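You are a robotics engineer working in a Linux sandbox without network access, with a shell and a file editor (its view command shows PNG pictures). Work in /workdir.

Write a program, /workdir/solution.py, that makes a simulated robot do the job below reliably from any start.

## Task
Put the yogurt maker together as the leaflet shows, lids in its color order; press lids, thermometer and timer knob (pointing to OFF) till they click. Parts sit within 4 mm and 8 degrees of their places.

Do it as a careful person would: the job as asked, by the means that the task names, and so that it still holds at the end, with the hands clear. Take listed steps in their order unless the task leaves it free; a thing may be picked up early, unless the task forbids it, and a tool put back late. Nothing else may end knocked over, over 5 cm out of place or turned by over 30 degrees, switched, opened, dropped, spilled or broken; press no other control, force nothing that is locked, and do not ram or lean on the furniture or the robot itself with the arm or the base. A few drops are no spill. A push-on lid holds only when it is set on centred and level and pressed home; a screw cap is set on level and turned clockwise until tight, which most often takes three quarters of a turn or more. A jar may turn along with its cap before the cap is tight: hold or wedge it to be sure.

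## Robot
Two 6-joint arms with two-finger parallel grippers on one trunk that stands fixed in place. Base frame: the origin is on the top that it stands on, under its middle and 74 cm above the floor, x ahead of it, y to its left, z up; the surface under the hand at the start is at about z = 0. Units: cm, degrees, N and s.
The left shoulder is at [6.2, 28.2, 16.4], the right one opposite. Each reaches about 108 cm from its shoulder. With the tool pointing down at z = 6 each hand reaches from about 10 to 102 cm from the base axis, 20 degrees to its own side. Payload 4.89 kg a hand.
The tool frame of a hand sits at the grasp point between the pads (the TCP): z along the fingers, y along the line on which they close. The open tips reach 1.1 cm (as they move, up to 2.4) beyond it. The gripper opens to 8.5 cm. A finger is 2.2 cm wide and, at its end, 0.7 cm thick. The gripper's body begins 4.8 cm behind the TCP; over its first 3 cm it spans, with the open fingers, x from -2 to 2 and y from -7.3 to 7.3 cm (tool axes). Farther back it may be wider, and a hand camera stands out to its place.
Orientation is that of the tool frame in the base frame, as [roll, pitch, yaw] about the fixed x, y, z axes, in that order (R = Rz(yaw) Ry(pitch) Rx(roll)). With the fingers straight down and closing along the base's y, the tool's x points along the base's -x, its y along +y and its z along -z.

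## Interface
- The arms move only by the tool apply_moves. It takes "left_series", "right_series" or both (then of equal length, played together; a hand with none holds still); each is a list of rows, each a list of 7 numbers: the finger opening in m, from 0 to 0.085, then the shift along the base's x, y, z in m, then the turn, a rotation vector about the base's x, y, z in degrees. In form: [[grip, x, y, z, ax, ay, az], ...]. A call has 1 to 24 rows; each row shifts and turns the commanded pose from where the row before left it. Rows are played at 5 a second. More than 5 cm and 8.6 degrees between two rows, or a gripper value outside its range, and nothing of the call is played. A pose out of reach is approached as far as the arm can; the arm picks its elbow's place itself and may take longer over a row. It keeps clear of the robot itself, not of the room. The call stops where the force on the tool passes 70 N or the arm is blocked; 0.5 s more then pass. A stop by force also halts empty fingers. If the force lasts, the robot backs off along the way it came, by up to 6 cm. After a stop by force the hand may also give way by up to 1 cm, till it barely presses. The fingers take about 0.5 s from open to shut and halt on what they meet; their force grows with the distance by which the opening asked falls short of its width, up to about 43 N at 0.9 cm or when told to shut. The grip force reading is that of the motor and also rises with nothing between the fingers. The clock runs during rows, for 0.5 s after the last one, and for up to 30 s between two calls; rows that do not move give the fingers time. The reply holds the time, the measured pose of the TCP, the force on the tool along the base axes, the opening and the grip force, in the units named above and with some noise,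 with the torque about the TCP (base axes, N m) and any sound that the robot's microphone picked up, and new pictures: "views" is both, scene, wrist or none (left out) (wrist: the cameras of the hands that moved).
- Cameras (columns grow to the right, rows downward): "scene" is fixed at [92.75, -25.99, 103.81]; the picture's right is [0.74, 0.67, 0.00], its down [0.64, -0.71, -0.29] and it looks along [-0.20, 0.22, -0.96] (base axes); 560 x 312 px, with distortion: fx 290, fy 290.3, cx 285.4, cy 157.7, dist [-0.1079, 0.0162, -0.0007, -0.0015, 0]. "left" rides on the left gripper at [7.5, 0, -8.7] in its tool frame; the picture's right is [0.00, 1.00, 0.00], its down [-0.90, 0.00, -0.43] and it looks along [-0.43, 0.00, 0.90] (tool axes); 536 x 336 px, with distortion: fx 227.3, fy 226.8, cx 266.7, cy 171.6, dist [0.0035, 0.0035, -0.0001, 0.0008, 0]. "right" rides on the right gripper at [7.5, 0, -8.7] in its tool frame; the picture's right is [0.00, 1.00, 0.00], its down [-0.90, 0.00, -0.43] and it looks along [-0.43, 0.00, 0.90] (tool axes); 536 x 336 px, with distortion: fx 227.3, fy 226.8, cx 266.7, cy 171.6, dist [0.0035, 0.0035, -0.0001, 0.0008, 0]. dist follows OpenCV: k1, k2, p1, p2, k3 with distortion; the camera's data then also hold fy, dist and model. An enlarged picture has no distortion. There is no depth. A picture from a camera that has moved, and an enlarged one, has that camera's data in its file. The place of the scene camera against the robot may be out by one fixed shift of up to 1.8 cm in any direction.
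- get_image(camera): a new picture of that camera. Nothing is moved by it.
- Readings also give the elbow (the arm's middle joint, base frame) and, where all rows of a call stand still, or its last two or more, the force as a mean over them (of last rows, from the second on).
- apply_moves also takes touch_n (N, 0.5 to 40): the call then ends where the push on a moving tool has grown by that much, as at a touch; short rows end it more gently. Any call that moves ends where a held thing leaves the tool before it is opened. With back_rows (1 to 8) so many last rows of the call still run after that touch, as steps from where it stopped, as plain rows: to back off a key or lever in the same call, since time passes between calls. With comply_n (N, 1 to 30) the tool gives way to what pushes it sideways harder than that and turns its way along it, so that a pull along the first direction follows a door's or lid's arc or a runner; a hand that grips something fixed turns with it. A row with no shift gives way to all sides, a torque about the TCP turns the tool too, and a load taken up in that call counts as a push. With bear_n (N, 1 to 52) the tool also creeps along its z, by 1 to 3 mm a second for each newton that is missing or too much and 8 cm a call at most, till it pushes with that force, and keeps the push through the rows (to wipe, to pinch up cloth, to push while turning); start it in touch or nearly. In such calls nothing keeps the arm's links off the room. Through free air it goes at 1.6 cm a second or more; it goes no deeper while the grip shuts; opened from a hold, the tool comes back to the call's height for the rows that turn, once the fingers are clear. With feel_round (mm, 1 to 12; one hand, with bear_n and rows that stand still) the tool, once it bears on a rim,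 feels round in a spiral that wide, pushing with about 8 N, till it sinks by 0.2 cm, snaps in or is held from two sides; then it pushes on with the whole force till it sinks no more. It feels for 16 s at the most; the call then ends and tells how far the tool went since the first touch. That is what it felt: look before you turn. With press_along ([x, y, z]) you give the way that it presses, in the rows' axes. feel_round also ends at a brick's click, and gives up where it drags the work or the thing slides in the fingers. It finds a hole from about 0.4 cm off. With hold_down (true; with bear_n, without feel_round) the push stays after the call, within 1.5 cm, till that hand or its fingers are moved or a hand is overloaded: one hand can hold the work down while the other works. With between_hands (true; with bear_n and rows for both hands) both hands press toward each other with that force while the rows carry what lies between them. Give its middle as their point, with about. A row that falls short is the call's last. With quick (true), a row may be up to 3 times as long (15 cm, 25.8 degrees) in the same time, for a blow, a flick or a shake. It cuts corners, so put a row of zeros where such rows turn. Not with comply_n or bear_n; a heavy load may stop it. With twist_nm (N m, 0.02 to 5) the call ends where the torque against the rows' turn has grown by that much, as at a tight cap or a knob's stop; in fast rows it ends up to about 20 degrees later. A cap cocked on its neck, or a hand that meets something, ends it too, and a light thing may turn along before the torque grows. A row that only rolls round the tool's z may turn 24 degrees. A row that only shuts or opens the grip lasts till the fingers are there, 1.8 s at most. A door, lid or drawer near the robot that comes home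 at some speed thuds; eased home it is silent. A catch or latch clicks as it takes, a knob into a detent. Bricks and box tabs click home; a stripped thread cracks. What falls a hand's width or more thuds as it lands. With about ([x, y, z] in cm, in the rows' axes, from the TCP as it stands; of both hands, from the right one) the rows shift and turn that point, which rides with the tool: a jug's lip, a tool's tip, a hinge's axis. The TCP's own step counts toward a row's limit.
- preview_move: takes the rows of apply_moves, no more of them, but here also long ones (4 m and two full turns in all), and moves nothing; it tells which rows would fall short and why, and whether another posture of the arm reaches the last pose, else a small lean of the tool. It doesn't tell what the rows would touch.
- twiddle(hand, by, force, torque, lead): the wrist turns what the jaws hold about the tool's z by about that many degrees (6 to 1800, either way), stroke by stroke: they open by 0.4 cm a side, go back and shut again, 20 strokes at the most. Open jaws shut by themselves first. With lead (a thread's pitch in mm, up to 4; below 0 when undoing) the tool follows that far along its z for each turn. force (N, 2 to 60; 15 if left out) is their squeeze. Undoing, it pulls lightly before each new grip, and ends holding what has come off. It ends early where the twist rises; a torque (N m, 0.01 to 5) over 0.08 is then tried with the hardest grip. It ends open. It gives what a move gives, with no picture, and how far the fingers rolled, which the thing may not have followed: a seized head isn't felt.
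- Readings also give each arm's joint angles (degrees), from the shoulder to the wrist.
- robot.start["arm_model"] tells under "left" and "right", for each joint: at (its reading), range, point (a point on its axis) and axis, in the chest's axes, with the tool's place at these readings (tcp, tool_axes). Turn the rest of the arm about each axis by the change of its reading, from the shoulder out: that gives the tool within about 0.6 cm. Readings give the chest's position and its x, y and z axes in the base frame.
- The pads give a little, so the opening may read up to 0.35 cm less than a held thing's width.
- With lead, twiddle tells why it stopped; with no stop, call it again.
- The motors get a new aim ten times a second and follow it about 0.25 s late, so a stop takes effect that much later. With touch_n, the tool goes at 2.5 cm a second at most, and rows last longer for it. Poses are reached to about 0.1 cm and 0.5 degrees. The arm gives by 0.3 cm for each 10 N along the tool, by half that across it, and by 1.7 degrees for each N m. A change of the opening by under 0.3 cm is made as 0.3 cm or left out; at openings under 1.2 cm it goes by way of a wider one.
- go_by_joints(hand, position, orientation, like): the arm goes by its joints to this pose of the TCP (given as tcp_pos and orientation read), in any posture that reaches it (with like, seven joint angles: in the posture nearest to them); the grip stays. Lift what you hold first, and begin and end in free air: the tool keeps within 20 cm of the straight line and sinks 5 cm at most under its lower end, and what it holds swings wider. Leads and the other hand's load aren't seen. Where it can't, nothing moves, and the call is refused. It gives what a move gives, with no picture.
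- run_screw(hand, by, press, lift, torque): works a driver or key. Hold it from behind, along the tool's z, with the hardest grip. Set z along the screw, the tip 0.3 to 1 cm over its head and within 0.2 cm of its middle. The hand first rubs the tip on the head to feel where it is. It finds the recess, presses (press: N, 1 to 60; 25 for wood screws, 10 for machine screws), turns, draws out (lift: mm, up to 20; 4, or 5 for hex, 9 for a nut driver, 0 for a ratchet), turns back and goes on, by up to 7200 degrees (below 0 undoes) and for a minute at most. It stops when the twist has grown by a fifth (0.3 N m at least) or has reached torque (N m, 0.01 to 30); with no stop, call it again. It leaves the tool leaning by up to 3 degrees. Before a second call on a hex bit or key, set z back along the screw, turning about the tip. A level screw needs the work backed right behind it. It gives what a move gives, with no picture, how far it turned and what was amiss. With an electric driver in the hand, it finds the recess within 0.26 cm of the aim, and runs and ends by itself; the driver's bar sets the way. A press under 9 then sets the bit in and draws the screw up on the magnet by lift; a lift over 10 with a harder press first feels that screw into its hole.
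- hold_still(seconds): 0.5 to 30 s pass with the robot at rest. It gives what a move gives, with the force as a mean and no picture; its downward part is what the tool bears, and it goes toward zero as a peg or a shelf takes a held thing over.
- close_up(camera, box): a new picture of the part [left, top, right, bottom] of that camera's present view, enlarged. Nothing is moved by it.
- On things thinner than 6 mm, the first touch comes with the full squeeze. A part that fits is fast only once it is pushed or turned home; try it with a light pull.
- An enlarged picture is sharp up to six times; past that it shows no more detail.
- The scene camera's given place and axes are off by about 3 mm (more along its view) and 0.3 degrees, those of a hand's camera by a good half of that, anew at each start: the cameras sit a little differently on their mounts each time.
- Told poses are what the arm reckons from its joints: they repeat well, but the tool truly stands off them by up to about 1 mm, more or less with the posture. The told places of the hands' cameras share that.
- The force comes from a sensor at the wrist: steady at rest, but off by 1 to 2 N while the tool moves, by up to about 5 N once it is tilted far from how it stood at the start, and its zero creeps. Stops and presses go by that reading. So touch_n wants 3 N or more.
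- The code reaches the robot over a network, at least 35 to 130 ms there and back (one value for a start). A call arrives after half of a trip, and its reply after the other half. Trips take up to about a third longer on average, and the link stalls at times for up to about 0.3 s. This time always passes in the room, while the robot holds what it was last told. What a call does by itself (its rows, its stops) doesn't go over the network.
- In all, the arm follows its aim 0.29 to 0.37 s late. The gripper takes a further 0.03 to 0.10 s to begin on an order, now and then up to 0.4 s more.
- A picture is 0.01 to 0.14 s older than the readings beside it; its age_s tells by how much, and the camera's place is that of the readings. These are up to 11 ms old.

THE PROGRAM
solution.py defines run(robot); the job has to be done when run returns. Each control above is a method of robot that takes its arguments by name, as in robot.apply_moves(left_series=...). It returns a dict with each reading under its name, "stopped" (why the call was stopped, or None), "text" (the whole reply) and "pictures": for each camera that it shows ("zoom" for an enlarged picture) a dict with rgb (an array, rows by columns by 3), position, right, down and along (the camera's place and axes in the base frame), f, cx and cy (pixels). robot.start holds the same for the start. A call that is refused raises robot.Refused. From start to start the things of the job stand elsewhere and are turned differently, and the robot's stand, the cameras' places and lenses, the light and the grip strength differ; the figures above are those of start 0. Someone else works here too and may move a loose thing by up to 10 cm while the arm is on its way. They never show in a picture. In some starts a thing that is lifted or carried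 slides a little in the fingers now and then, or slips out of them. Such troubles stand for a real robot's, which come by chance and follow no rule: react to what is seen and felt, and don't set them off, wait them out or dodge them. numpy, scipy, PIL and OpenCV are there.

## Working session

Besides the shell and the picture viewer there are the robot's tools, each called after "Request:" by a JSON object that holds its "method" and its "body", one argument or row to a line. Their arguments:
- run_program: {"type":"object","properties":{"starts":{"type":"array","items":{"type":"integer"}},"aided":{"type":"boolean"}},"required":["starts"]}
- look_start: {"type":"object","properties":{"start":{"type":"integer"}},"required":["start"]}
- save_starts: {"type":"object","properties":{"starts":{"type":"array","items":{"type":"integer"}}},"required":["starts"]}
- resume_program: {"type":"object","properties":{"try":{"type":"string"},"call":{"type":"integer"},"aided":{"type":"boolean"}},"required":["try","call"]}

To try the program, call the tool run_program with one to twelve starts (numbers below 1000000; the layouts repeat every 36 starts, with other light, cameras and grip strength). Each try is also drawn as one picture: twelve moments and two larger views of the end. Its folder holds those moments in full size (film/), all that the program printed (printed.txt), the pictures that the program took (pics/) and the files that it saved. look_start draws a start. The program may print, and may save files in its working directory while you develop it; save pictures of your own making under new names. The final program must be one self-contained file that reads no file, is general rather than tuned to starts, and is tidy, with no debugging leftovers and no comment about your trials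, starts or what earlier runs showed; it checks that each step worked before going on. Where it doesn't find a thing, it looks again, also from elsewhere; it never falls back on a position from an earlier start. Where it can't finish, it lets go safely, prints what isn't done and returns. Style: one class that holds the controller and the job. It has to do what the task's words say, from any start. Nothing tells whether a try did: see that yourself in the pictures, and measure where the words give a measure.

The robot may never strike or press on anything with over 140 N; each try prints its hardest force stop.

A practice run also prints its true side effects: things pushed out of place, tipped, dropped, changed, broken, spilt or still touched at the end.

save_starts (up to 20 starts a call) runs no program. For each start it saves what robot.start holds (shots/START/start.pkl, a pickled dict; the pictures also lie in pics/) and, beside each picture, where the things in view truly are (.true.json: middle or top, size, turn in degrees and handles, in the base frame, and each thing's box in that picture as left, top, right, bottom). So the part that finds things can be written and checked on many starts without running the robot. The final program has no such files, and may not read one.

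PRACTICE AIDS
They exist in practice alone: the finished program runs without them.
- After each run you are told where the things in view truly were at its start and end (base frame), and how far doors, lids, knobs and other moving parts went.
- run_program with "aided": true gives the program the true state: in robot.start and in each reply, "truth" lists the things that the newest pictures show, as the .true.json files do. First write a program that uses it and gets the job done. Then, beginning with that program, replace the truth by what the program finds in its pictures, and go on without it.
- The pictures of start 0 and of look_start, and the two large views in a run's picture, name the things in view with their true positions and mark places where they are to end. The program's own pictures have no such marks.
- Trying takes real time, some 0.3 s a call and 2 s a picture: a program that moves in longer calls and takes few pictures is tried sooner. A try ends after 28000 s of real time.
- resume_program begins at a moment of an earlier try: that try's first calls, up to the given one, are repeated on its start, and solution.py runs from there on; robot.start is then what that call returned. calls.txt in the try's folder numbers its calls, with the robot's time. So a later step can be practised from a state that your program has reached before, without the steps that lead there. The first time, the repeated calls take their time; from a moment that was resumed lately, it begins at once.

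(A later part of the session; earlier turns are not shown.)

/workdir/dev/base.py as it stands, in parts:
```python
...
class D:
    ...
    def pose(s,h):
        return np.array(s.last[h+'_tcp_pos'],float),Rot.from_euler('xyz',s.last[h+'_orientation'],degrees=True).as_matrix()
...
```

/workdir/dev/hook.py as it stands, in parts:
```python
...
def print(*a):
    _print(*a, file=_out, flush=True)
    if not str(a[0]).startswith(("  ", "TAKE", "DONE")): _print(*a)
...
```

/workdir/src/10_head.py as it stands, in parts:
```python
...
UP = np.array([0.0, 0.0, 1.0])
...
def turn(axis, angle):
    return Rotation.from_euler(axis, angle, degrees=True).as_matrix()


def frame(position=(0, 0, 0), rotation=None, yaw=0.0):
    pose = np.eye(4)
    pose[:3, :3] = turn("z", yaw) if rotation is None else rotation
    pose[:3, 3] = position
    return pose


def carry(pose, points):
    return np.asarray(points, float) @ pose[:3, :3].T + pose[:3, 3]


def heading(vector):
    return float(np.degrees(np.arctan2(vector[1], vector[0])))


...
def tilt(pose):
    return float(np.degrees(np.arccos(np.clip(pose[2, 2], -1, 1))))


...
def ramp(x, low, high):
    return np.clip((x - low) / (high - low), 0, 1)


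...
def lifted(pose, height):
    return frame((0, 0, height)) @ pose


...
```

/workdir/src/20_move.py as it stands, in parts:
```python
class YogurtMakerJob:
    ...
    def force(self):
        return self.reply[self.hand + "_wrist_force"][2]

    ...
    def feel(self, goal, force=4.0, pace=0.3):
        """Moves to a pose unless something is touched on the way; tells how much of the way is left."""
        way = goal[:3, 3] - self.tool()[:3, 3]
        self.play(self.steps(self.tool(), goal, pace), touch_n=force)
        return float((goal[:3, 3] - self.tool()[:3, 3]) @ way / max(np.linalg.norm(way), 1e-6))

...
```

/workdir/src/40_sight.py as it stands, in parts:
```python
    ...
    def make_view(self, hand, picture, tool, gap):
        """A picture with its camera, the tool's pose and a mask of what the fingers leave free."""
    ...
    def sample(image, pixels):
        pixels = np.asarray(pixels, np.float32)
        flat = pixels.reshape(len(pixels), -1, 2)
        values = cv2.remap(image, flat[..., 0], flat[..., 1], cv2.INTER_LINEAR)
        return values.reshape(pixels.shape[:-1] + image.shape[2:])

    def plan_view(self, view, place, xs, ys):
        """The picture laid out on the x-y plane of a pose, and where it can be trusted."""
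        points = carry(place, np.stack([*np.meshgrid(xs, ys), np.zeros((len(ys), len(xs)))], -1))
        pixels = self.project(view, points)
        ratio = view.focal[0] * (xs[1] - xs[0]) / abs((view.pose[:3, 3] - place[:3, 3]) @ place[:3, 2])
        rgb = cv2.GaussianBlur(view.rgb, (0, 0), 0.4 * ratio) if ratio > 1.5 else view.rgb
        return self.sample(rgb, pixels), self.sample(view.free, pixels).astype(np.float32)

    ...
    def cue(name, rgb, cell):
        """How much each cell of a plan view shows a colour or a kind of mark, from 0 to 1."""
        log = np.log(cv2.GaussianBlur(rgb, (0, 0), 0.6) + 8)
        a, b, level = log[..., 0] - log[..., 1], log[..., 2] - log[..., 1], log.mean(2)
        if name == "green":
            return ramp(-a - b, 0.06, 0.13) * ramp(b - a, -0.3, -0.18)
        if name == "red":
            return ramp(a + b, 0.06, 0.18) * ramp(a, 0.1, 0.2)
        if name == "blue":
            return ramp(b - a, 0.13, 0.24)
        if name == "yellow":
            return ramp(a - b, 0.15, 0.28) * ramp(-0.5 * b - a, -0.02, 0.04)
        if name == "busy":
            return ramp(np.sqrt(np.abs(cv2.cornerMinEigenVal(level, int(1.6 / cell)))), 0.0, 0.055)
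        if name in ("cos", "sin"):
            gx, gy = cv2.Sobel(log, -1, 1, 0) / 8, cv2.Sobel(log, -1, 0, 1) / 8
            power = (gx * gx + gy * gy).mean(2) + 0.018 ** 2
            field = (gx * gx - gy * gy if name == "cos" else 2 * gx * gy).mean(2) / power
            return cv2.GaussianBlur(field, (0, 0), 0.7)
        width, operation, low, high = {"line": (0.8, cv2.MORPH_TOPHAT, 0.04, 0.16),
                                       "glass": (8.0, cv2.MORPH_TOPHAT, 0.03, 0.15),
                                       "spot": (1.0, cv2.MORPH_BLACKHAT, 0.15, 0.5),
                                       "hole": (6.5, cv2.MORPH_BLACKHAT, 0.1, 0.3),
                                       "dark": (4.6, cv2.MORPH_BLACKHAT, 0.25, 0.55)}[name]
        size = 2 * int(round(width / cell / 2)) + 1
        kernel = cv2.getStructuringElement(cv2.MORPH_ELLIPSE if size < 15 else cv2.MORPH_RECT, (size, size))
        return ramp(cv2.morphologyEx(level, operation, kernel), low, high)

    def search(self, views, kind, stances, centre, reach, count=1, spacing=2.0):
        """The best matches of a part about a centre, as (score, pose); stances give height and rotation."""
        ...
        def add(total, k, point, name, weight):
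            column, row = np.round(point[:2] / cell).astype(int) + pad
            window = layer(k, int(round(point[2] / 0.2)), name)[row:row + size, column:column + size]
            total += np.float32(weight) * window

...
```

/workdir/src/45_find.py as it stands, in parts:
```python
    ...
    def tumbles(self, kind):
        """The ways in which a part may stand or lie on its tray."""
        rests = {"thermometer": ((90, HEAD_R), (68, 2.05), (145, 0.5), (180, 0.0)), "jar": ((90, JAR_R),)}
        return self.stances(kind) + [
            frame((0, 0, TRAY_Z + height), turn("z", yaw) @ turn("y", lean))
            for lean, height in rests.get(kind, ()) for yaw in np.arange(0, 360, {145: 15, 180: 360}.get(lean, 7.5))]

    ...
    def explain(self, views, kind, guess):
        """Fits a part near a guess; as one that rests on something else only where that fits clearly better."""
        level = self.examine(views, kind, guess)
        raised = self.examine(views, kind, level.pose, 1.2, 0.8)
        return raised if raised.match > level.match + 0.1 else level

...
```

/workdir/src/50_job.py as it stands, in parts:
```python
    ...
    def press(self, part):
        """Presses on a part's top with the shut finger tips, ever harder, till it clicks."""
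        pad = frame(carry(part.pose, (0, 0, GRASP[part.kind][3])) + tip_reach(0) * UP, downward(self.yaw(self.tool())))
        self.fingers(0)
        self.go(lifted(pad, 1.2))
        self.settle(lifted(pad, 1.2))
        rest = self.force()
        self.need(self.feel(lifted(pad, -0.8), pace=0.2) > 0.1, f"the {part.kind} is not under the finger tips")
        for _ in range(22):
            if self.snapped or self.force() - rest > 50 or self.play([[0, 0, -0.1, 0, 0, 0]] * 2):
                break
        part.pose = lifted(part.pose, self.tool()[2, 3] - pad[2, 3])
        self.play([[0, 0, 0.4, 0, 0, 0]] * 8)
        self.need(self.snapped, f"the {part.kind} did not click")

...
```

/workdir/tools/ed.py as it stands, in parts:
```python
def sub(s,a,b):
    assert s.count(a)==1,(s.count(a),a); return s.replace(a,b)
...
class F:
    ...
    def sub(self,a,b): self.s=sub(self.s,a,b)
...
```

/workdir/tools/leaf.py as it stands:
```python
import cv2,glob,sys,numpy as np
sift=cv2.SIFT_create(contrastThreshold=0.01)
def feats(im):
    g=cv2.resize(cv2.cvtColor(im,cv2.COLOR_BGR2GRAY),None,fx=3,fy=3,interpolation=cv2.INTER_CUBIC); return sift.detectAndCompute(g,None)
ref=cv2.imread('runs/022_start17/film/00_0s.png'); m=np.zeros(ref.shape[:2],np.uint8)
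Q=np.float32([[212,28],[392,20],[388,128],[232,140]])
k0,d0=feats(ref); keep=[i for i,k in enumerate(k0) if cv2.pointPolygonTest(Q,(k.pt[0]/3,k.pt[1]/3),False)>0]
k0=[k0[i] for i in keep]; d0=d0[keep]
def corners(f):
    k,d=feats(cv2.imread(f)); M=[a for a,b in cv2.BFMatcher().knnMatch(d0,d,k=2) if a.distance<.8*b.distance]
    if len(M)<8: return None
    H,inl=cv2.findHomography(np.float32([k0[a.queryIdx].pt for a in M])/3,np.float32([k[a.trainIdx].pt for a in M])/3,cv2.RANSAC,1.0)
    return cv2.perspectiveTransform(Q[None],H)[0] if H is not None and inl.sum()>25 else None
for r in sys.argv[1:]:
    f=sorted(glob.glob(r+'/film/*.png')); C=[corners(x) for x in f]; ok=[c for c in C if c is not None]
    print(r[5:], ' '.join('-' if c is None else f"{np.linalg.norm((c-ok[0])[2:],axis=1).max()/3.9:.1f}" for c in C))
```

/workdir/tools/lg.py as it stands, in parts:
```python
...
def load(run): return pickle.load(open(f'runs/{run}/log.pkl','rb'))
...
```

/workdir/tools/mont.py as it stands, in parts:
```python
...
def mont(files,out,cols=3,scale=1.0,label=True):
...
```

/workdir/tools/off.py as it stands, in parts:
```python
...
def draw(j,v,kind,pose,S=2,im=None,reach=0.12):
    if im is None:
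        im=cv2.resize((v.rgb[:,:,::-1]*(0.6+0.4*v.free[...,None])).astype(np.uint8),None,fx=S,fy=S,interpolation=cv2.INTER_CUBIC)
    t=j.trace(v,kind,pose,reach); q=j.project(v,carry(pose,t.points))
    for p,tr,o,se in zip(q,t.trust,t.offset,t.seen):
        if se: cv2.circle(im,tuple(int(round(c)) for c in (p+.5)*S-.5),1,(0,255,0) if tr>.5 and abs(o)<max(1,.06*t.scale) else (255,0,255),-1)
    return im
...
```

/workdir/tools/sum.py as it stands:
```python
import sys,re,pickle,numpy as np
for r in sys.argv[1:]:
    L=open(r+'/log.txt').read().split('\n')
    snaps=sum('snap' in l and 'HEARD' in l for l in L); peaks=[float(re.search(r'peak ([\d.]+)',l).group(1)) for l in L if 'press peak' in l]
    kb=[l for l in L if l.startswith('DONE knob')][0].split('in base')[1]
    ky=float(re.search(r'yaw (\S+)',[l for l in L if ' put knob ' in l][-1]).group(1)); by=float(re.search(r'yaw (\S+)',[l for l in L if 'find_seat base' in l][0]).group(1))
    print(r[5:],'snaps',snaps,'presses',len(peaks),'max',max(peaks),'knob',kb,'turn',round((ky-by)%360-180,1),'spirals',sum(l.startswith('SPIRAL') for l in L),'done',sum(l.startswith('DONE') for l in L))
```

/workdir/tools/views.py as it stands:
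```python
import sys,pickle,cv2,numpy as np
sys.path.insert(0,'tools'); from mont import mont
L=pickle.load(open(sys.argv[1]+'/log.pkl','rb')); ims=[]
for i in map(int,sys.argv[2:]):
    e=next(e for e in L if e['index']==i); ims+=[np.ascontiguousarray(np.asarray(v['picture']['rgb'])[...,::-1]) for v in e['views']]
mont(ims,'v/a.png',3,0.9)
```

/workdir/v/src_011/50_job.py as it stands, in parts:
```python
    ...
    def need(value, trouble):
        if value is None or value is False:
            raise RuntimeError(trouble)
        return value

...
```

```bash
cd /workdir && python3 tools/leaf.py runs/035_start10?; python3 tools/sum.py runs/035_start10?; sed -n '/slipped/,/no jar is in sight/p' runs/035_start102/log.txt | cut -c1-100 | head -70
```

```text
035_start100 0.0 - 0.4 0.3 0.3 0.3 - 0.4 - - - 0.0
035_start101 0.0 0.4 0.1 0.2 0.3 0.3 0.3 0.3 - 0.2 0.5 0.0
035_start102 0.0 0.2 0.1 0.1 1.7 0.2 0.1 0.8 0.5 0.1 0.3 0.0
035_start103 0.0 - 0.2 1.6 0.1 0.4 - - - 0.2 0.7 0.1
035_start104 0.0 - 0.1 0.2 0.1 0.2 0.1 0.2 - - 0.1 0.0
035_start105 0.0 0.4 0.1 0.2 0.1 0.3 0.3 0.5 0.3 0.1 0.5 0.1
035_start106 0.0 - 0.2 0.5 0.4 0.4 0.2 0.1 0.2 - 0.3 0.6
035_start107 0.0 - 0.2 0.2 0.2 0.1 0.4 0.1 - 0.5 0.2 0.0
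035_start108 0.0 - 0.2 0.3 0.2 0.2 0.3 0.4 0.4 0.4 0.2 0.2
035_start109 0.0 - 0.9 1.2 1.1 1.2 1.0 1.2 1.1 - 0.9 1.2
035_start100 snaps 8 presses 8 max 23.6 knob  [  7.43 -10.75   3.81] turn 0.3 spirals 0 done 16
035_start101 snaps 8 presses 8 max 30.9 knob  [  7.42 -10.79   3.83] turn 0.2 spirals 0 done 16
035_start102 snaps 1 presses 1 max 18.8 knob  [  7.37 -10.78   3.87] turn -0.1 spirals 0 done 7
035_start103 snaps 8 presses 8 max 24.8 knob  [  7.4  -10.72   3.87] turn 0.4 spirals 0 done 16
035_start104 snaps 8 presses 9 max 24.0 knob  [  7.4  -10.78   3.81] turn 0.0 spirals 1 done 16
035_start105 snaps 8 presses 8 max 25.8 knob  [  7.45 -10.74   3.86] turn -0.5 spirals 1 done 16
035_start106 snaps 8 presses 8 max 34.4 knob  [  7.41 -10.78   3.84] turn -0.3 spirals 0 done 16
035_start107 snaps 8 presses 8 max 23.0 knob  [  7.41 -10.61   3.85] turn -0.4 spirals 0 done 16
035_start108 snaps 8 presses 8 max 22.5 knob  [  7.44 -10.77   3.82] turn 0.0 spirals 0 done 16
035_start109 snaps 8 presses 8 max 32.8 knob  [  7.41 -10.81   3.82] turn -0.4 spirals 0 done 16
Trying again: the jar slipped out of the fingers
  #65 c229 search-survey jar at [ 34.22 -13.32   0.5 ] yaw 0.0 tilt 0.0 m0.08 s0.00 
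  #65 c229 search-survey jar at [ 66.47 -35.44   2.9 ] yaw -67.5 tilt 90.0 m0.46 s0.00 
  #65 c229 search-survey jar at [ 69.1  -41.94   2.9 ] yaw 112.5 tilt 90.0 m0.43 s0.00 
  #65 c229 search-survey jar at [ 36.35 -38.82   2.9 ] yaw -165.0 tilt 90.0 m0.39 s0.00 
  #65 c229 search-survey jar at [ 71.47 -35.32   2.9 ] yaw -157.5 tilt 90.0 m0.37 s0.00 
  #65 c229 search-survey jar at [ 69.6  -27.94   2.9 ] yaw -90.0 tilt 90.0 m0.37 s0.00 
  #65 c229 search-survey jar at [ 70.85 -22.19   2.9 ] yaw -112.5 tilt 90.0 m0.35 s0.00 
  #65 c229 search-survey jar at [ 53.35 -46.94   2.9 ] yaw 82.5 tilt 90.0 m0.35 s0.00 
  #65 c229 search-survey jar at [ 70.97 -16.82   2.9 ] yaw -112.5 tilt 90.0 m0.34 s0.00 
  #65 c229 survey jar at [ 66.55 -35.11   2.9 ] yaw -76.2 tilt 90.0 m0.48 s1.00 
  #65 c229 survey jar at [ 66.6  -35.27   2.83] yaw -77.4 tilt 81.2 m0.60 s1.00 
  #65 c229 survey jar at [ 67.89 -41.84   2.9 ] yaw 102.6 tilt 90.0 m0.52 s1.00 
  #65 c229 survey jar at [ 68.11 -41.87   3.69] yaw -76.9 tilt 96.1 m0.61 s1.00 
  #65 c229 survey jar at [ 35.83 -38.66   2.9 ] yaw -162.0 tilt 90.0 m0.11 s1.00 
  #65 c229 survey jar at [ 35.82 -38.     2.77] yaw -168.0 tilt 87.9 m0.13 s1.00 
  #65 c229 survey jar at [ 71.13 -35.41   2.9 ] yaw -165.6 tilt 90.0 m0.28 s1.00 
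  #65 c229 survey jar at [ 71.41 -36.38   3.48] yaw 10.9 tilt 99.4 m0.42 s1.00 
  #65 c229 survey jar at [ 70.31 -28.06   2.9 ] yaw -93.1 tilt 90.0 m0.23 s1.00 
  #65 c229 survey jar at [ 70.52 -27.97   1.08] yaw -93.6 tilt 87.1 m0.32 s1.00 
  #65 c229 survey jar at [ 70.4  -21.67   2.9 ] yaw -106.8 tilt 90.0 m0.17 s1.00 
  #65 c229 survey jar at [ 70.73 -20.43   1.77] yaw -103.0 tilt 81.0 m0.24 s1.00 
  #65 c229 survey jar at [ 53.97 -46.9    2.9 ] yaw 89.6 tilt 90.0 m0.22 s0.90 
  #65 c229 survey jar at [ 54.31 -46.91   3.03] yaw -91.1 tilt 90.4 m0.23 s0.91 
  #65 c229 survey jar at [ 70.69 -16.63   2.9 ] yaw -103.0 tilt 90.0 m0.16 s1.00 
  #65 c229 survey jar at [ 70.47 -16.39   3.72] yaw 79.6 tilt 92.1 m0.28 s1.00 
  #68 c236 search-sight jar at [ 65.21 -44.3    2.9 ] yaw 180.0 tilt 90.0 m0.26 s0.00 
  #68 c236 search-sight jar at [ 61.58 -41.3    2.9 ] yaw -75.0 tilt 90.0 m0.24 s0.00 
  #68 c236 search-sight jar at [ 63.46 -44.3    2.9 ] yaw 180.0 tilt 90.0 m0.24 s0.00 
  #68 c236 search-sight jar at [ 62.58 -41.05   2.9 ] yaw -97.5 tilt 90.0 m0.24 s0.00 
  #68 c236 search-sight jar at [ 63.96 -43.3    2.9 ] yaw -157.5 tilt 90.0 m0.22 s0.00 
  #68 c236 search-sight jar at [ 63.71 -41.3    2.9 ] yaw -105.0 tilt 90.0 m0.22 s0.00 
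NOT SIGHTED jar c236
  #71 c243 search-sight jar at [ 64.9  -44.27   2.9 ] yaw 180.0 tilt 90.0 m0.25 s0.00 
  #71 c243 search-sight jar at [ 62.28 -41.02   2.9 ] yaw -97.5 tilt 90.0 m0.25 s0.00 
  #71 c243 search-sight jar at [ 61.28 -41.27   2.9 ] yaw -75.0 tilt 90.0 m0.23 s0.00 
  #71 c243 search-sight jar at [ 63.28 -41.27   2.9 ] yaw -105.0 tilt 90.0 m0.23 s0.00 
  #71 c243 search-sight jar at [ 63.4  -44.27   2.9 ] yaw 180.0 tilt 90.0 m0.23 s0.00 
  #71 c243 search-sight jar at [ 63.9  -43.27   2.9 ] yaw -157.5 tilt 90.0 m0.21 s0.00 
NOT SIGHTED jar c243
  #74 c250 search-sight jar at [ 67.11 -35.31   2.9 ] yaw -82.5 tilt 90.0 m0.24 s0.00 
  #74 c250 search-sight jar at [ 67.86 -42.19   2.9 ] yaw 97.5 tilt 90.0 m0.24 s0.00 
  #74 c250 search-sight jar at [ 65.48 -36.44   2.9 ] yaw -37.5 tilt 90.0 m0.22 s0.00 
  #74 c250 search-sight jar at [ 69.23 -41.56   2.9 ] yaw 127.5 tilt 90.0 m0.22 s0.00 
  #74 c250 search-sight jar at [ 70.73 -37.44   2.9 ] yaw 180.0 tilt 90.0 m0.22 s0.00 
  #74 c250 search-sight jar at [ 70.86 -39.56   2.9 ] yaw 157.5 tilt 90.0 m0.21 s0.00 
NOT SIGHTED jar c250
Trying again: no jar is in sight
```

```bash
cd /workdir && sed -n '/DONE cover/,$p' runs/035_start104/log.txt | grep -v "search-\|sight" | cut -c1-130 | head -50
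```

```text
DONE cover c492 t=740.5 in base [-0.03 -0.11  5.08]
TAKE thermometer c498 t=753.3 yaw -0 lean 0 room 8.59
  #126 c501 take thermometer at [72.33 40.76  6.02] yaw 89.9 tilt 0.0 m0.59 s1.00 
  #126 c501 take dial at [72.21 40.76  6.02] yaw 89.9 tilt 0.0 m1.00 s1.00 
  #126 c501 take dial at [72.21 40.76  6.02] yaw 89.9 tilt 0.0 m1.00 s1.00 
  #127 c509 take thermometer at [72.42 40.56  6.02] yaw 89.9 tilt 0.0 m0.63 s0.63 
  #127 c509 take dial at [72.19 40.69  6.02] yaw 67.2 tilt 0.0 m0.93 s0.99 
  #127 c509 take dial at [72.19 40.68  6.02] yaw 89.5 tilt 0.0 m1.00 s0.99 
  gap 3.4 held [ 0.03 -0.    1.19]
  #128 c512 check_load dial at [67.37  6.68 20.06] yaw 90.6 tilt 0.5 m0.99 s0.99 
  load [-0.04  0.02  0.  ] [-0.   -0.    0.03] gap 3.4
  #129 c513 find_seat cover at [63.71 -0.62  5.08] yaw 89.0 tilt 0.0 m0.73 s1.00 
  #130 c514 find_seat grommet at [63.87  6.6  11.08] yaw 89.0 tilt 0.0 m1.00 s1.00 
  #131 c517 check_load dial at [63.87  6.61 16.8 ] yaw 89.0 tilt 0.3 m1.00 s0.99 
  load [ 0.01 -0.    0.  ] [ 0.   -0.   -0.04] gap 3.4
  c519 sink left 2.22 F [-0.8, -0.8, -2.1] T [0.04, -0.12, -0.01]
  #132 c522 put thermometer at [63.82  6.58 14.56] yaw 89.0 tilt 0.0 m0.64 s1.00 
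  #132 c522 put dial at [63.81  6.61 14.56] yaw 89.0 tilt 0.0 m0.95 s1.00 
  #132 c522 put dial at [63.81  6.61 14.56] yaw 89.0 tilt 0.0 m0.95 s1.00 
  c525 feel in press left 0.09 F [-0.8, -0.4, 3.4]
  c525 press peak 3.4 dz 0.00 snapped False
Trying again: the thermometer is not under the finger tips
  c556 feel in press left 0.55 F [-0.5, -0.3, 0.1]
  HEARD 879.0 ['heard: snap']
  c567 press peak 13.1 dz -1.73 snapped True
DONE thermometer c567 t=881.3 in base [ 7.22  0.   12.25]
```

```bash
cd /workdir && python3 tools/views.py runs/035_start102 65 74
```

```text
(no output)
```

View /workdir/v/a.png

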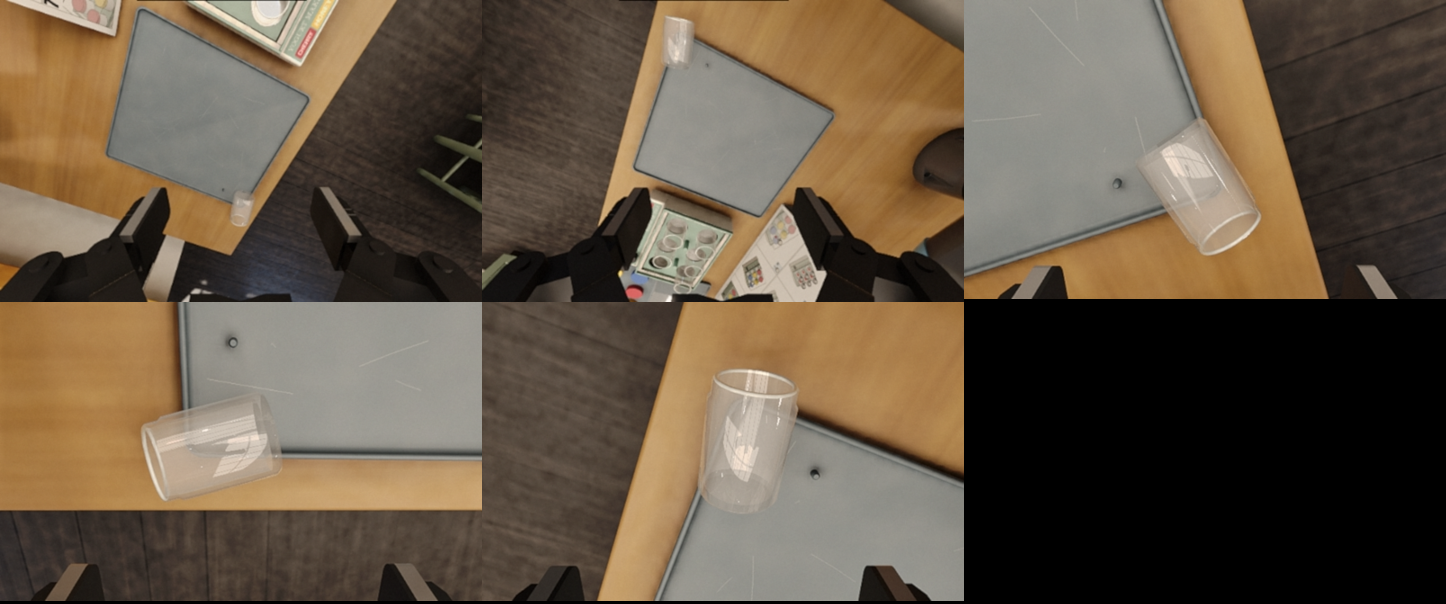

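```bash
cd /workdir && cat tools/off.py; cat > /tmp/t1.py <<'E'
exec(open('tools/off.py').read())
E
```

```text
import sys,pickle,time,glob; sys.path.insert(0,'tools')
from mont import mont
src=open('src/10_head.py').read()+"class J:\n    def __init__(self): self.mount={'left':np.eye(4),'right':np.eye(4)}\n"+open('src/30_shapes.py').read()+open('src/40_sight.py').read()+open('src/45_find.py').read()
exec(src)
np.set_printoptions(precision=2,suppress=True,linewidth=200)
STARTS=[0,1,2,9,11,12,14,19,21,26,30,35]
def data(s): return pickle.load(open(glob.glob(f'runs/007_start{s}/data.pkl')[0],'rb'))
def views(j,D,tag,hand=None):
    return [j.make_view(e['hand'],e['pic'],frame(e['pos'],turn('xyz',e['ori'])),e['gap']) for e in D['log'] if e['tag']==tag and hand in (None,e['hand'])]
def true(D,name):
    out=[]
    for t in D['truth']:
        if name in t['name']:
            T=frame((*t['centre'][:2],t['foot_top_z'][0]),yaw=t['yaw'])
            out.append(T@frame((0,2.15,0)) if 'base' in name else T)
    return out
def err(a,b): return np.array([*(a[:3,3]-b[:3,3]),wrap(heading(a[:3,0])-heading(b[:3,0]))])
def draw(j,v,kind,pose,S=2,im=None,reach=0.12):
    if im is None:
        im=cv2.resize((v.rgb[:,:,::-1]*(0.6+0.4*v.free[...,None])).astype(np.uint8),None,fx=S,fy=S,interpolation=cv2.INTER_CUBIC)
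    t=j.trace(v,kind,pose,reach); q=j.project(v,carry(pose,t.points))
    for p,tr,o,se in zip(q,t.trust,t.offset,t.seen):
        if se: cv2.circle(im,tuple(int(round(c)) for c in (p+.5)*S-.5),1,(0,255,0) if tr>.5 and abs(o)<max(1,.06*t.scale) else (255,0,255),-1)
    return im
def crop(j,v,pose,im,S=2,w=200):
    c=(j.project(v,pose[:3,3])*S).astype(int); im=cv2.copyMakeBorder(im,w,w,w,w,0); c=np.clip(c,0,[im.shape[1]-2*w,im.shape[0]-2*w]); return im[c[1]:c[1]+2*w,c[0]:c[0]+2*w]
```

```bash
cd /workdir && cat >> tools/off.py <<'E'
def logged(j,run,index):
    e=next(e for e in pickle.load(open(run+'/log.pkl','rb')) if e['index']==index); out=[]
    for v in e['views']:
        w=j.make_view(v['hand'],v['picture'],v['tool'],v['gap']); w.pose=v['pose']; w.free=np.unpackbits(v['free'])[:w.free.size].reshape(w.free.shape); out.append(w)
    return out
E
cat > /tmp/t1.py <<'E'
exec(open('tools/off.py').read())
j=J(); V=logged(j,'runs/035_start102',74)
c=np.array([67.3,-38.5]); st=np.arange(-120,121)*.125; ims=[]
for v in V:
    rgb,free=j.plan_view(v,frame((*c,2.9)),st,st); g=j.cue('glass',rgb,.125)
    ims+=[rgb[...,::-1].astype(np.uint8),np.repeat((255*g*free)[...,None],3,2).astype(np.uint8)]
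mont(ims,'v/a.png',6,1)
g=frame((66.6,-35.27,2.83),turn('z',-77.4)@turn('y',81.2))
f=j.explain(V,'jar',g); print(f.match,f.pose[:3,3],tilt(f.pose),carry(f.pose,3.4*UP))
for s,p in j.search(V,'jar',j.tumbles('jar'),c,6,6,1.0):
    f=j.explain(V,'jar',p); print(round(s,2),p[:3,3],round(f.match,2),carry(f.pose,3.4*UP),round(tilt(f.pose)),round(heading(f.pose[:3,2])))
E
python3 /tmp/t1.py
```

```text
0.5313397606831552 [ 66.56 -35.16   2.83] 81.20000000000002 [ 67.32 -38.43   3.35]
0.24 [ 67.05 -35.25   2.9 ] 0.53 [ 67.33 -38.47   3.29] 81 -77
0.24 [ 67.8  -42.12   2.9 ] 0.34 [ 67.29 -38.5    2.9 ] 90 100
0.22 [ 69.3 -41.5   2.9] 0.16 [ 67.13 -38.82   2.9 ] 90 127
0.22 [ 65.42 -44.12   2.9 ] 0.09 [ 62.28 -43.53   2.9 ] 90 179
0.22 [ 65.55 -36.5    2.9 ] 0.17 [ 68.21 -38.08   2.9 ] 90 -42
0.22 [ 62.8  -37.38   2.9 ] 0.25 [ 65.98 -37.93   2.9 ] 90 5
```

View /workdir/v/a.png

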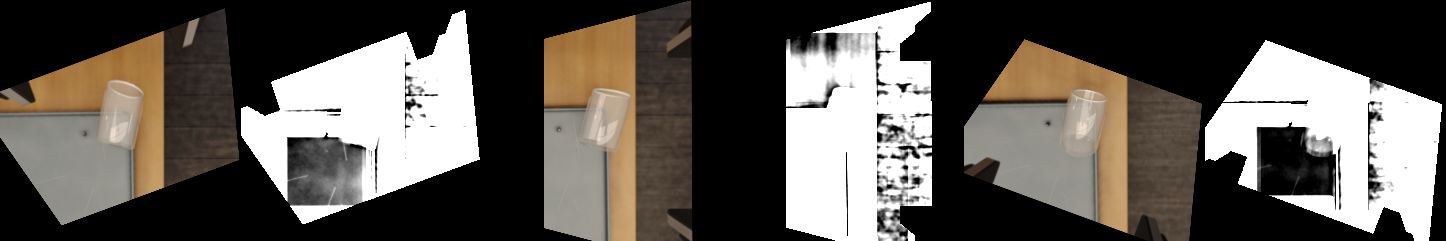

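```bash
cd /workdir && cat > tools/t20.py <<'E'
# gathers logged view sets with a truly lying jar
exec(open('tools/off.py').read())
out=[]
for run in sorted(glob.glob('runs/02[2-9]_*')+glob.glob('runs/03[01]_*')):
    try: L=pickle.load(open(run+'/log.pkl','rb'))
    except Exception: continue
    seen=set()
    for e in L:
        if e['kind']=='jar' and e['what'] in('search-sight','search-survey') and len(e['views'])>1 and e['index'] not in seen:
            seen.add(e['index']); T={tuple(t['centre']):t for v in e['views'] for t in (v.get('truth') or []) if t['name']=='yogurt jar'}
            lying=[t['centre'] for t in T.values() if t['tilt']>60]; up=[t['centre'] for t in T.values() if t['tilt']<=60]
            out.append(dict(run=run,index=e['index'],what=e['what'],views=e['views'],lying=lying,up=up,near=carry(e['pose'],3.4*UP)))
L=pickle.load(open('runs/035_start102/log.pkl','rb')); seen=set()
for e in L:
    if e['kind']=='jar' and e['index']>=65 and e['what'] in('search-sight','search-survey') and e['index'] not in seen:
        seen.add(e['index']); out.append(dict(run='runs/035_start102',index=e['index'],what=e['what'],views=e['views'],lying=[[67.3,-38.5,3.2]],up=[],near=carry(e['pose'],3.4*UP)))
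pickle.dump(out,open('v/lying.pkl','wb'))
import collections; print(collections.Counter((o['run'][5:],o['what'][7:],bool(o['lying'])) for o in out))
E
python3 tools/t20.py
```

```text
Counter({('029_start20', 'sight', True): 33, ('027_start22', 'sight', False): 19, ('029_start22', 'sight', True): 18, ('030_start16', 'sight', True): 17, ('027_start22', 'sight', True): 11, ('022_start12', 'survey', True): 8, ('027_start20', 'sight', False): 8, ('029_start20', 'survey', True): 8, ('030_start20', 'sight', False): 8, ('027_start22', 'survey', False): 7, ('030_start23', 'survey', False): 7, ('031_start25', 'survey', False): 7, ('035_start102', 'sight', True): 7, ('029_start22', 'survey', False): 6, ('030_start16', 'sight', False): 6, ('030_start20', 'survey', False): 6, ('030_start23', 'sight', False): 6, ('035_start102', 'survey', True): 6, ('027_start20', 'survey', False): 5, ('029_start20', 'survey', False): 5, ('029_start20', 'sight', False): 5, ('029_start22', 'survey', True): 5, ('030_start16', 'survey', True): 5, ('030_start16', 'survey', False): 4, ('026_start5', 'survey', False): 3, ('030_start20', 'sight', True): 3, ('030_start23', 'sight', True): 3, ('031_start14', 'survey', False): 3, ('031_start27', 'survey', False): 3, ('022_start12', 'survey', False): 2, ('022_start24', 'survey', False): 2, ('026_start13', 'survey', False): 2, ('026_start17', 'survey', False): 2, ('026_start7', 'survey', False): 2, ('026_start8', 'survey', False): 2, ('027_start22', 'survey', True): 2, ('029_start22', 'sight', False): 2, ('022_start1', 'survey', False): 1, ('022_start15', 'survey', False): 1, ('022_start17', 'survey', False): 1, ('022_start2', 'survey', False): 1, ('022_start35', 'survey', False): 1, ('022_start9', 'survey', False): 1, ('026_start10', 'survey', False): 1, ('026_start11',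 'survey', False): 1, ('026_start12', 'survey', False): 1, ('026_start4', 'survey', False): 1, ('026_start6', 'survey', False): 1, ('030_start20', 'survey', True): 1, ('030_start23', 'survey', True): 1})
```

```bash
cd /workdir && cat > tools/t21.py <<'E'
exec(open('tools/off.py').read())
D=pickle.load(open('v/lying.pkl','rb'))
class K(J):
    @staticmethod
    def sample(image,pixels):
        pixels=np.asarray(pixels,np.float32); flat=pixels.reshape(len(pixels),-1,2)
        return cv2.remap(image,flat[...,0],flat[...,1],cv2.INTER_LINEAR,borderMode=cv2.BORDER_REPLICATE).reshape(pixels.shape[:-1]+image.shape[2:])
class K2(K):
    def cue(self,name,rgb,cell):
        if name=='glass': rgb=cv2.morphologyEx(rgb,cv2.MORPH_CLOSE,np.ones((9,9)))
        return J.cue(name,rgb,cell)
class K3(K):
    def cue(self,name,rgb,cell):
        if name!='glass': return J.cue(name,rgb,cell)
        log=np.log(cv2.GaussianBlur(rgb,(0,0),0.6)+8).mean(2)
        back=cv2.medianBlur(np.clip(60*(log-1.5),0,255).astype(np.uint8),2*int(5.5/cell)+1)/60+1.5
        return ramp(log-back,0.02,0.12).astype(np.float32)
def mk(j,vs):
    out=[]
    for v in vs:
        w=j.make_view(v['hand'],v['picture'],v['tool'],v['gap']); w.pose=v['pose']; w.free=np.unpackbits(v['free'])[:w.free.size].reshape(w.free.shape); out.append(w)
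    return out
what=sys.argv[1]; done=set()
for o in D:
    if what not in o['what'] or o['run'][5:8] in('022','026') and not o['lying']: continue
    c=o['near'][:2] if what=='sight' else None
    near=[l for l in o['lying'] if c is None or np.linalg.norm(np.array(l[:2])-c)<7]
    key=(o['run'],tuple(np.round(near[0]).astype(int)) if near else tuple(np.round(o['near'][:2]/4)) if what=='sight' else 0)
    if key in done or (what=='survey' and not near): continue
    done.add(key); line=f"{o['run'][5:]} #{o['index']} {'LY' if near else '--'}"
    for cls in (J,K,K2,K3):
        j=cls(); V=mk(j,o['views']); S=j.tumbles('jar')[1:]
        cc=np.array(near[0][:2]) if near else c
        R=j.search(V,'jar',S,cc,7 if what=='sight' else 16,10,1.5 if what=='sight' else 4); mids=[(s,carry(p,3.4*UP)[:2]) for s,p in R]
        good=max([s for s,m in mids if any(np.linalg.norm(m-l[:2])<1.5 for l in o['lying'])],default=0)
        bad=max([s for s,m in mids if all(np.linalg.norm(m-l[:2])>4.5 for l in o['lying']+o['up'])],default=0)
        line+=f" | {good:.2f} {bad:.2f}"
    print(line,flush=True)
E
(timeout 560 python3 tools/t21.py sight > /tmp/a.txt & timeout 560 python3 tools/t21.py survey > /tmp/b.txt; wait); cat /tmp/a.txt; echo; cat /tmp/b.txt
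```

```text
027_start20 #57 -- | 0.00 0.28 | 0.00 0.35 | 0.00 0.00 | 0.00 0.00
027_start20 #70 -- | 0.00 0.25 | 0.00 0.24 | 0.00 0.30 | 0.00 0.34
027_start20 #73 -- | 0.00 0.27 | 0.00 0.33 | 0.00 0.36 | 0.00 0.40
027_start20 #76 -- | 0.00 0.23 | 0.00 0.29 | 0.00 0.32 | 0.00 0.31
027_start22 #46 -- | 0.00 0.27 | 0.00 0.29 | 0.00 0.45 | 0.00 0.58
027_start22 #56 -- | 0.00 0.24 | 0.00 0.31 | 0.00 0.34 | 0.00 0.33
027_start22 #60 -- | 0.00 0.29 | 0.00 0.31 | 0.00 0.00 | 0.00 0.00
027_start22 #63 -- | 0.00 0.28 | 0.00 0.30 | 0.00 0.38 | 0.00 0.41
027_start22 #83 -- | 0.00 0.24 | 0.00 0.26 | 0.00 0.36 | 0.00 0.44
027_start22 #86 -- | 0.00 0.23 | 0.00 0.33 | 0.00 0.50 | 0.00 0.48
027_start22 #89 -- | 0.00 0.22 | 0.00 0.21 | 0.00 0.20 | 0.00 0.23
027_start22 #98 -- | 0.00 0.00 | 0.00 0.00 | 0.00 0.54 | 0.00 0.45
027_start22 #118 -- | 0.00 0.00 | 0.00 0.00 | 0.00 0.00 | 0.00 0.41
027_start22 #127 -- | 0.00 0.22 | 0.00 0.29 | 0.00 0.31 | 0.00 0.33
027_start22 #133 -- | 0.00 0.22 | 0.00 0.26 | 0.00 0.36 | 0.00 0.33
027_start22 #171 LY | 0.60 0.00 | 0.65 0.00 | 0.80 0.00 | 0.80 0.00
027_start22 #187 -- | 0.00 0.24 | 0.00 0.34 | 0.00 0.31 | 0.00 0.00
027_start22 #200 LY | 0.55 0.00 | 0.60 0.00 | 0.75 0.00 | 0.81 0.00
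027_start22 #204 LY | 0.61 0.00 | 0.64 0.00 | 0.77 0.00 | 0.83 0.00
029_start20 #45 -- | 0.00 0.26 | 0.00 0.29 | 0.00 0.32 | 0.00 0.24
029_start20 #48 -- | 0.00 0.25 | 0.00 0.25 | 0.00 0.25 | 0.00 0.32
029_start20 #51 -- | 0.00 0.23 | 0.00 0.27 | 0.00 0.30 | 0.00 0.30
029_start20 #54 -- | 0.00 0.26 | 0.00 0.29 | 0.00 0.33 | 0.00 0.30
029_start20 #70 -- | 0.00 0.28 | 0.00 0.30 | 0.00 0.36 | 0.00 0.42
029_start20 #105 -- | 0.38 0.26 | 0.47 0.28 | 0.70 0.00 | 0.78 0.00
029_start20 #109 -- | 0.44 0.00 | 0.52 0.00 | 0.63 0.00 | 0.64 0.00
029_start20 #120 -- | 0.00 0.32 | 0.00 0.35 | 0.00 0.46 | 0.00 0.51
029_start20 #123 -- | 0.00 0.22 | 0.00 0.29 | 0.00 0.34 | 0.00 0.43
029_start20 #126 -- | 0.00 0.22 | 0.00 0.27 | 0.00 0.22 | 0.00 0.20
029_start20 #129 LY | 0.00 0.24 | 0.47 0.00 | 0.54 0.00 | 0.63 0.00
029_start20 #137 -- | 0.00 0.22 | 0.00 0.28 | 0.00 0.49 | 0.00 0.49
029_start20 #151 -- | 0.00 0.23 | 0.00 0.26 | 0.00 0.19 | 0.00 0.23
029_start20 #154 -- | 0.00 0.21 | 0.00 0.25 | 0.00 0.22 | 0.00 0.28
029_start20 #157 -- | 0.00 0.22 | 0.00 0.29 | 0.00 0.28 | 0.00 0.28
029_start20 #168 -- | 0.00 0.26 | 0.00 0.32 | 0.00 0.00 | 0.00 0.00
029_start20 #176 -- | 0.00 0.20 | 0.00 0.26 | 0.00 0.46 | 0.00 0.48
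029_start20 #204 -- | 0.00 0.28 | 0.00 0.38 | 0.00 0.43 | 0.00 0.42
029_start20 #213 -- | 0.00 0.20 | 0.00 0.27 | 0.00 0.26 | 0.00 0.36
029_start22 #46 -- | 0.00 0.31 | 0.00 0.33 | 0.00 0.38 | 0.00 0.43
029_start22 #93 LY | 0.49 0.00 | 0.61 0.00 | 0.73 0.00 | 0.79 0.00
029_start22 #108 LY | 0.68 0.00 | 0.75 0.00 | 0.83 0.00 | 0.85 0.00
029_start22 #118 -- | 0.23 0.26 | 0.38 0.28 | 0.51 0.39 | 0.43 0.40
029_start22 #121 LY | 0.38 0.26 | 0.45 0.32 | 0.68 0.00 | 0.76 0.00
029_start22 #127 -- | 0.00 0.24 | 0.00 0.28 | 0.00 0.45 | 0.00 0.49
029_start22 #135 -- | 0.00 0.21 | 0.00 0.29 | 0.00 0.33 | 0.00 0.31
029_start22 #138 -- | 0.00 0.25 | 0.00 0.19 | 0.00 0.30 | 0.00 0.42
029_start22 #141 -- | 0.00 0.27 | 0.00 0.38 | 0.00 0.32 | 0.00 0.18
029_start22 #152 -- | 0.32 0.00 | 0.44 0.00 | 0.64 0.00 | 0.67 0.42
029_start22 #155 -- | 0.00 0.23 | 0.00 0.27 | 0.00 0.32 | 0.00 0.37
029_start22 #169 LY | 0.64 0.00 | 0.72 0.00 | 0.83 0.00 | 0.85 0.00
030_start16 #45 -- | 0.00 0.27 | 0.00 0.34 | 0.00 0.41 | 0.00 0.42
030_start16 #51 -- | 0.00 0.39 | 0.00 0.41 | 0.00 0.47 | 0.00 0.43
030_start16 #70 -- | 0.00 0.23 | 0.00 0.24 | 0.00 0.38 | 0.00 0.40
030_start16 #87 LY | 0.41 0.00 | 0.49 0.00 | 0.63 0.00 | 0.70 0.00
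030_start16 #102 LY | 0.27 0.24 | 0.38 0.30 | 0.70 0.00 | 0.69 0.00
030_start16 #105 LY | 0.45 0.00 | 0.54 0.00 | 0.67 0.00 | 0.67 0.00
030_start16 #119 LY | 0.47 0.00 | 0.55 0.00 | 0.73 0.00 | 0.77 0.00
030_start16 #136 LY | 0.48 0.00 | 0.57 0.00 | 0.74 0.00 | 0.76 0.00
030_start16 #154 LY | 0.58 0.00 | 0.68 0.00 | 0.79 0.00 | 0.80 0.00
030_start16 #172 LY | 0.55 0.00 | 0.59 0.00 | 0.74 0.00 | 0.71 0.00
030_start16 #181 LY | 0.59 0.00 | 0.69 0.00 | 0.82 0.00 | 0.84 0.00
030_start20 #45 -- | 0.00 0.22 | 0.00 0.26 | 0.00 0.00 | 0.00 0.33
030_start20 #51 -- | 0.00 0.24 | 0.00 0.34 | 0.00 0.25 | 0.00 0.21
030_start20 #54 -- | 0.00 0.30 | 0.00 0.36 | 0.00 0.39 | 0.00 0.34
030_start20 #58 -- | 0.00 0.00 | 0.00 0.00 | 0.00 0.00 | 0.00 0.00
030_start20 #68 -- | 0.00 0.00 | 0.00 0.00 | 0.00 0.00 | 0.00 0.33
030_start20 #76 -- | 0.00 0.28 | 0.00 0.31 | 0.00 0.00 | 0.00 0.00
030_start20 #117 LY | 0.36 0.24 | 0.44 0.00 | 0.70 0.00 | 0.74 0.00
030_start20 #125 LY | 0.61 0.00 | 0.69 0.00 | 0.82 0.00 | 0.83 0.00
030_start23 #34 -- | 0.00 0.00 | 0.00 0.00 | 0.00 0.00 | 0.00 0.00
030_start23 #41 -- | 0.00 0.26 | 0.00 0.32 | 0.00 0.00 | 0.00 0.00
030_start23 #44 -- | 0.00 0.35 | 0.00 0.37 | 0.00 0.43 | 0.00 0.39
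030_start23 #50 -- | 0.00 0.00 | 0.00 0.31 | 0.00 0.00 | 0.00 0.00
030_start23 #55 -- | 0.00 0.00 | 0.00 0.00 | 0.00 0.00 | 0.00 0.00
030_start23 #117 LY | 0.62 0.00 | 0.65 0.00 | 0.78 0.00 | 0.86 0.00
030_start23 #125 LY | 0.59 0.00 | 0.67 0.00 | 0.79 0.00 | 0.86 0.00
035_start102 #68 -- | 0.00 0.28 | 0.34 0.32 | 0.54 0.00 | 0.64 0.00
035_start102 #74 LY | 0.24 0.23 | 0.38 0.33 | 0.57 0.00 | 0.66 0.00
035_start102 #79 -- | 0.00 0.27 | 0.00 0.42 | 0.00 0.39 | 0.00 0.39
035_start102 #89 -- | 0.00 0.29 | 0.35 0.32 | 0.55 0.00 | 0.64 0.00

022_start12 #66 LY | 0.63 0.32 | 0.63 0.32 | 0.80 0.33 | 0.85 0.49
027_start22 #168 LY | 0.76 0.37 | 0.76 0.35 | 0.83 0.38 | 0.83 0.38
029_start20 #93 LY | 0.61 0.34 | 0.61 0.34 | 0.75 0.38 | 0.83 0.50
029_start22 #90 LY | 0.63 0.36 | 0.63 0.36 | 0.74 0.34 | 0.83 0.38
029_start22 #115 LY | 0.43 0.37 | 0.43 0.37 | 0.58 0.42 | 0.60 0.48
030_start16 #84 LY | 0.51 0.34 | 0.51 0.34 | 0.68 0.41 | 0.72 0.38
030_start16 #99 LY | 0.49 0.38 | 0.49 0.41 | 0.73 0.31 | 0.74 0.47
030_start16 #130 LY | 0.48 0.35 | 0.48 0.35 | 0.65 0.34 | 0.73 0.43
030_start16 #151 LY | 0.79 0.35 | 0.79 0.38 | 0.81 0.50 | 0.82 0.40
030_start16 #169 LY | 0.48 0.33 | 0.52 0.33 | 0.60 0.31 | 0.58 0.33
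030_start20 #114 LY | 0.39 0.38 | 0.39 0.38 | 0.55 0.35 | 0.65 0.34
030_start23 #114 LY | 0.75 0.41 | 0.75 0.41 | 0.82 0.55 | 0.87 0.50
035_start102 #65 LY | 0.45 0.37 | 0.45 0.37 | 0.54 0.30 | 0.60 0.35
```

```bash
cd /workdir && cat > /tmp/e3.py <<'E'
exec(open('tools/ed.py').read())
with F('src/40_sight.py') as f:
    f.sub('cv2.INTER_LINEAR)','cv2.INTER_LINEAR, borderMode=cv2.BORDER_REPLICATE)')
    f.sub('''        if name in ("cos", "sin"):
            gx,''','''        if name == "glass":
            grey = np.clip(60 * level - 90, 0, 255).astype(np.uint8)
            return ramp(level - (cv2.medianBlur(grey, 2 * int(5.5 / cell) + 1) / np.float32(60) + 1.5), 0.02, 0.12)
        if name in ("cos", "sin"):
            gx,''')
    f.sub('''                                       "glass": (8.0, cv2.MORPH_TOPHAT, 0.03, 0.15),
''','')
with F('src/50_job.py') as f:
    f.sub('''        self.need(self.feel(lifted(pad, -0.8), pace=0.2) > 0.1, f"the {part.kind} is not under the finger tips")
''','''        short = self.feel(lifted(pad, -0.8), pace=0.2)
        self.need(short > 0.1 or self.force() - rest > 2, f"the {part.kind} is not under the finger tips")
''')
E
python3 /tmp/e3.py; cat > tools/t22.py <<'E'
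exec(open('tools/off.py').read())
D=pickle.load(open('v/lying.pkl','rb')); j=J()
def mk(j,vs):
    out=[]
    for v in vs:
        w=j.make_view(v['hand'],v['picture'],v['tool'],v['gap']); w.pose=v['pose']; w.free=np.unpackbits(v['free'])[:w.free.size].reshape(w.free.shape); out.append(w)
    return out
done=set(); sets=[]
for o in D:
    if 'sight' not in o['what']: continue
    c=o['near'][:2]; near=[l for l in o['lying'] if np.linalg.norm(np.array(l[:2])-c)<8]
    key=(o['run'],tuple(np.round(near[0]).astype(int)) if near else tuple(np.round(c/4)))
    if key not in done: done.add(key); sets.append((o,near))
for o,near in sets[int(sys.argv[1])::2]:
    V=mk(j,o['views']); c=np.array(near[0][:2]) if near else o['near'][:2]; res=[]
    for s,p in j.search(V,'jar',j.tumbles('jar'),c,6,6,1.0)[:4]:
        if s<0.33 or any(np.linalg.norm(p[:2,3]-u[:2])<2 for u in o['up']): continue
        f=j.explain(V,'jar',p); m=carry(f.pose,3.4*UP)
        res.append((f.match,s,min([np.linalg.norm(m-l) for l in o['lying']],default=9),tilt(f.pose)))
    if res:
        b=max(res)
        if near or b[0]>0.33: print(o['run'][5:],o['index'],'LY' if near else '--','match %.2f score %.2f err %.1f tilt %.0f'%b,flush=True)
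    elif near: print(o['run'][5:],o['index'],'MISSED')
E
(timeout 560 python3 tools/t22.py 0 > /tmp/a.txt & timeout 560 python3 tools/t22.py 1 > /tmp/b.txt; wait); cat /tmp/a.txt /tmp/b.txt | sort -k3,3 -k5,5n
```

```text
029_start20 120 -- match 0.34 score 0.51 err 32.1 tilt 90
030_start16 45 -- match 0.34 score 0.42 err 9.0 tilt 90
027_start22 187 -- match 0.35 score 0.37 err 33.7 tilt 90
027_start22 86 -- match 0.35 score 0.46 err 9.0 tilt 90
029_start20 105 -- match 0.36 score 0.78 err 0.0 tilt 90
029_start20 137 -- match 0.36 score 0.48 err 31.7 tilt 90
029_start22 118 -- match 0.39 score 0.43 err 0.5 tilt 90
029_start20 168 -- match 0.41 score 0.47 err 32.2 tilt 98
029_start22 127 -- match 0.41 score 0.49 err 9.7 tilt 90
027_start22 46 -- match 0.43 score 0.54 err 9.0 tilt 90
035_start102 71 -- match 0.45 score 0.58 err 0.1 tilt 97
027_start22 98 -- match 0.47 score 0.54 err 9.0 tilt 90
029_start20 109 -- match 0.61 score 0.57 err 0.1 tilt 90
030_start20 117 LY match 0.51 score 0.74 err 0.1 tilt 90
030_start20 125 LY match 0.54 score 0.71 err 0.0 tilt 90
029_start20 102 LY match 0.55 score 0.71 err 0.1 tilt 90
035_start102 68 LY match 0.58 score 0.61 err 0.1 tilt 82
030_start16 87 LY match 0.60 score 0.70 err 0.2 tilt 90
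030_start16 119 LY match 0.61 score 0.66 err 0.1 tilt 90
030_start16 136 LY match 0.61 score 0.65 err 0.1 tilt 90
030_start16 154 LY match 0.61 score 0.80 err 0.1 tilt 90
030_start23 125 LY match 0.62 score 0.86 err 0.1 tilt 90
029_start22 93 LY match 0.63 score 0.73 err 0.1 tilt 90
030_start16 172 LY match 0.64 score 0.71 err 0.1 tilt 90
030_start23 117 LY match 0.65 score 0.73 err 0.1 tilt 90
029_start22 121 LY match 0.68 score 0.69 err 0.1 tilt 81
027_start22 200 LY match 0.69 score 0.72 err 0.1 tilt 90
030_start16 102 LY match 0.69 score 0.61 err 0.1 tilt 90
029_start22 169 LY match 0.71 score 0.71 err 0.2 tilt 90
027_start22 171 LY match 0.72 score 0.71 err 0.1 tilt 90
027_start22 204 LY match 0.72 score 0.70 err 0.1 tilt 90
030_start16 181 LY match 0.72 score 0.84 err 0.1 tilt 90
029_start22 108 LY match 0.75 score 0.71 err 0.1 tilt 89
```

```bash
cd /workdir && cat > /tmp/t2.py <<'E'
exec(open('tools/off.py').read())
D=pickle.load(open('v/lying.pkl','rb')); j=J(); ims=[]
def mk(j,vs):
    out=[]
    for v in vs:
        w=j.make_view(v['hand'],v['picture'],v['tool'],v['gap']); w.pose=v['pose']; w.free=np.unpackbits(v['free'])[:w.free.size].reshape(w.free.shape); out.append(w)
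    return out
for o in D:
    if (o['run'][5:],o['index']) in (('027_start22',46),('027_start22',98),('029_start22',127),('029_start20',168)):
        V=mk(j,o['views']); res=[]
        for s,p in j.search(V,'jar',j.tumbles('jar'),o['near'][:2],6,6,1.0)[:4]:
            if s<0.33 or any(np.linalg.norm(p[:2,3]-u[:2])<2 for u in o['up']): continue
            f=j.explain(V,'jar',p); res.append((f.match,s,f.pose))
        m,s,p=max(res,key=lambda r:r[0]); c=carry(p,3.4*UP); print(o['index'],round(m,2),round(s,2),c,min(np.linalg.norm(c[:2]-u[:2]) for u in o['up']))
        ims.append(draw(j,V[1],'jar',p,1))
mont(ims,'v/a.png',4,0.7)
E
python3 /tmp/t2.py
```

```text
46 0.43 0.54 [ 53.91 -20.35   2.9 ] 7.806905023778538
98 0.47 0.54 [ 53.55 -20.1    2.9 ] 1.1853799547230537
168 0.41 0.47 [ 58.01 -11.9    2.9 ] 3.6293817270238593
127 0.41 0.49 [ 60.96 -20.98   2.9 ] 7.169786633055576
```

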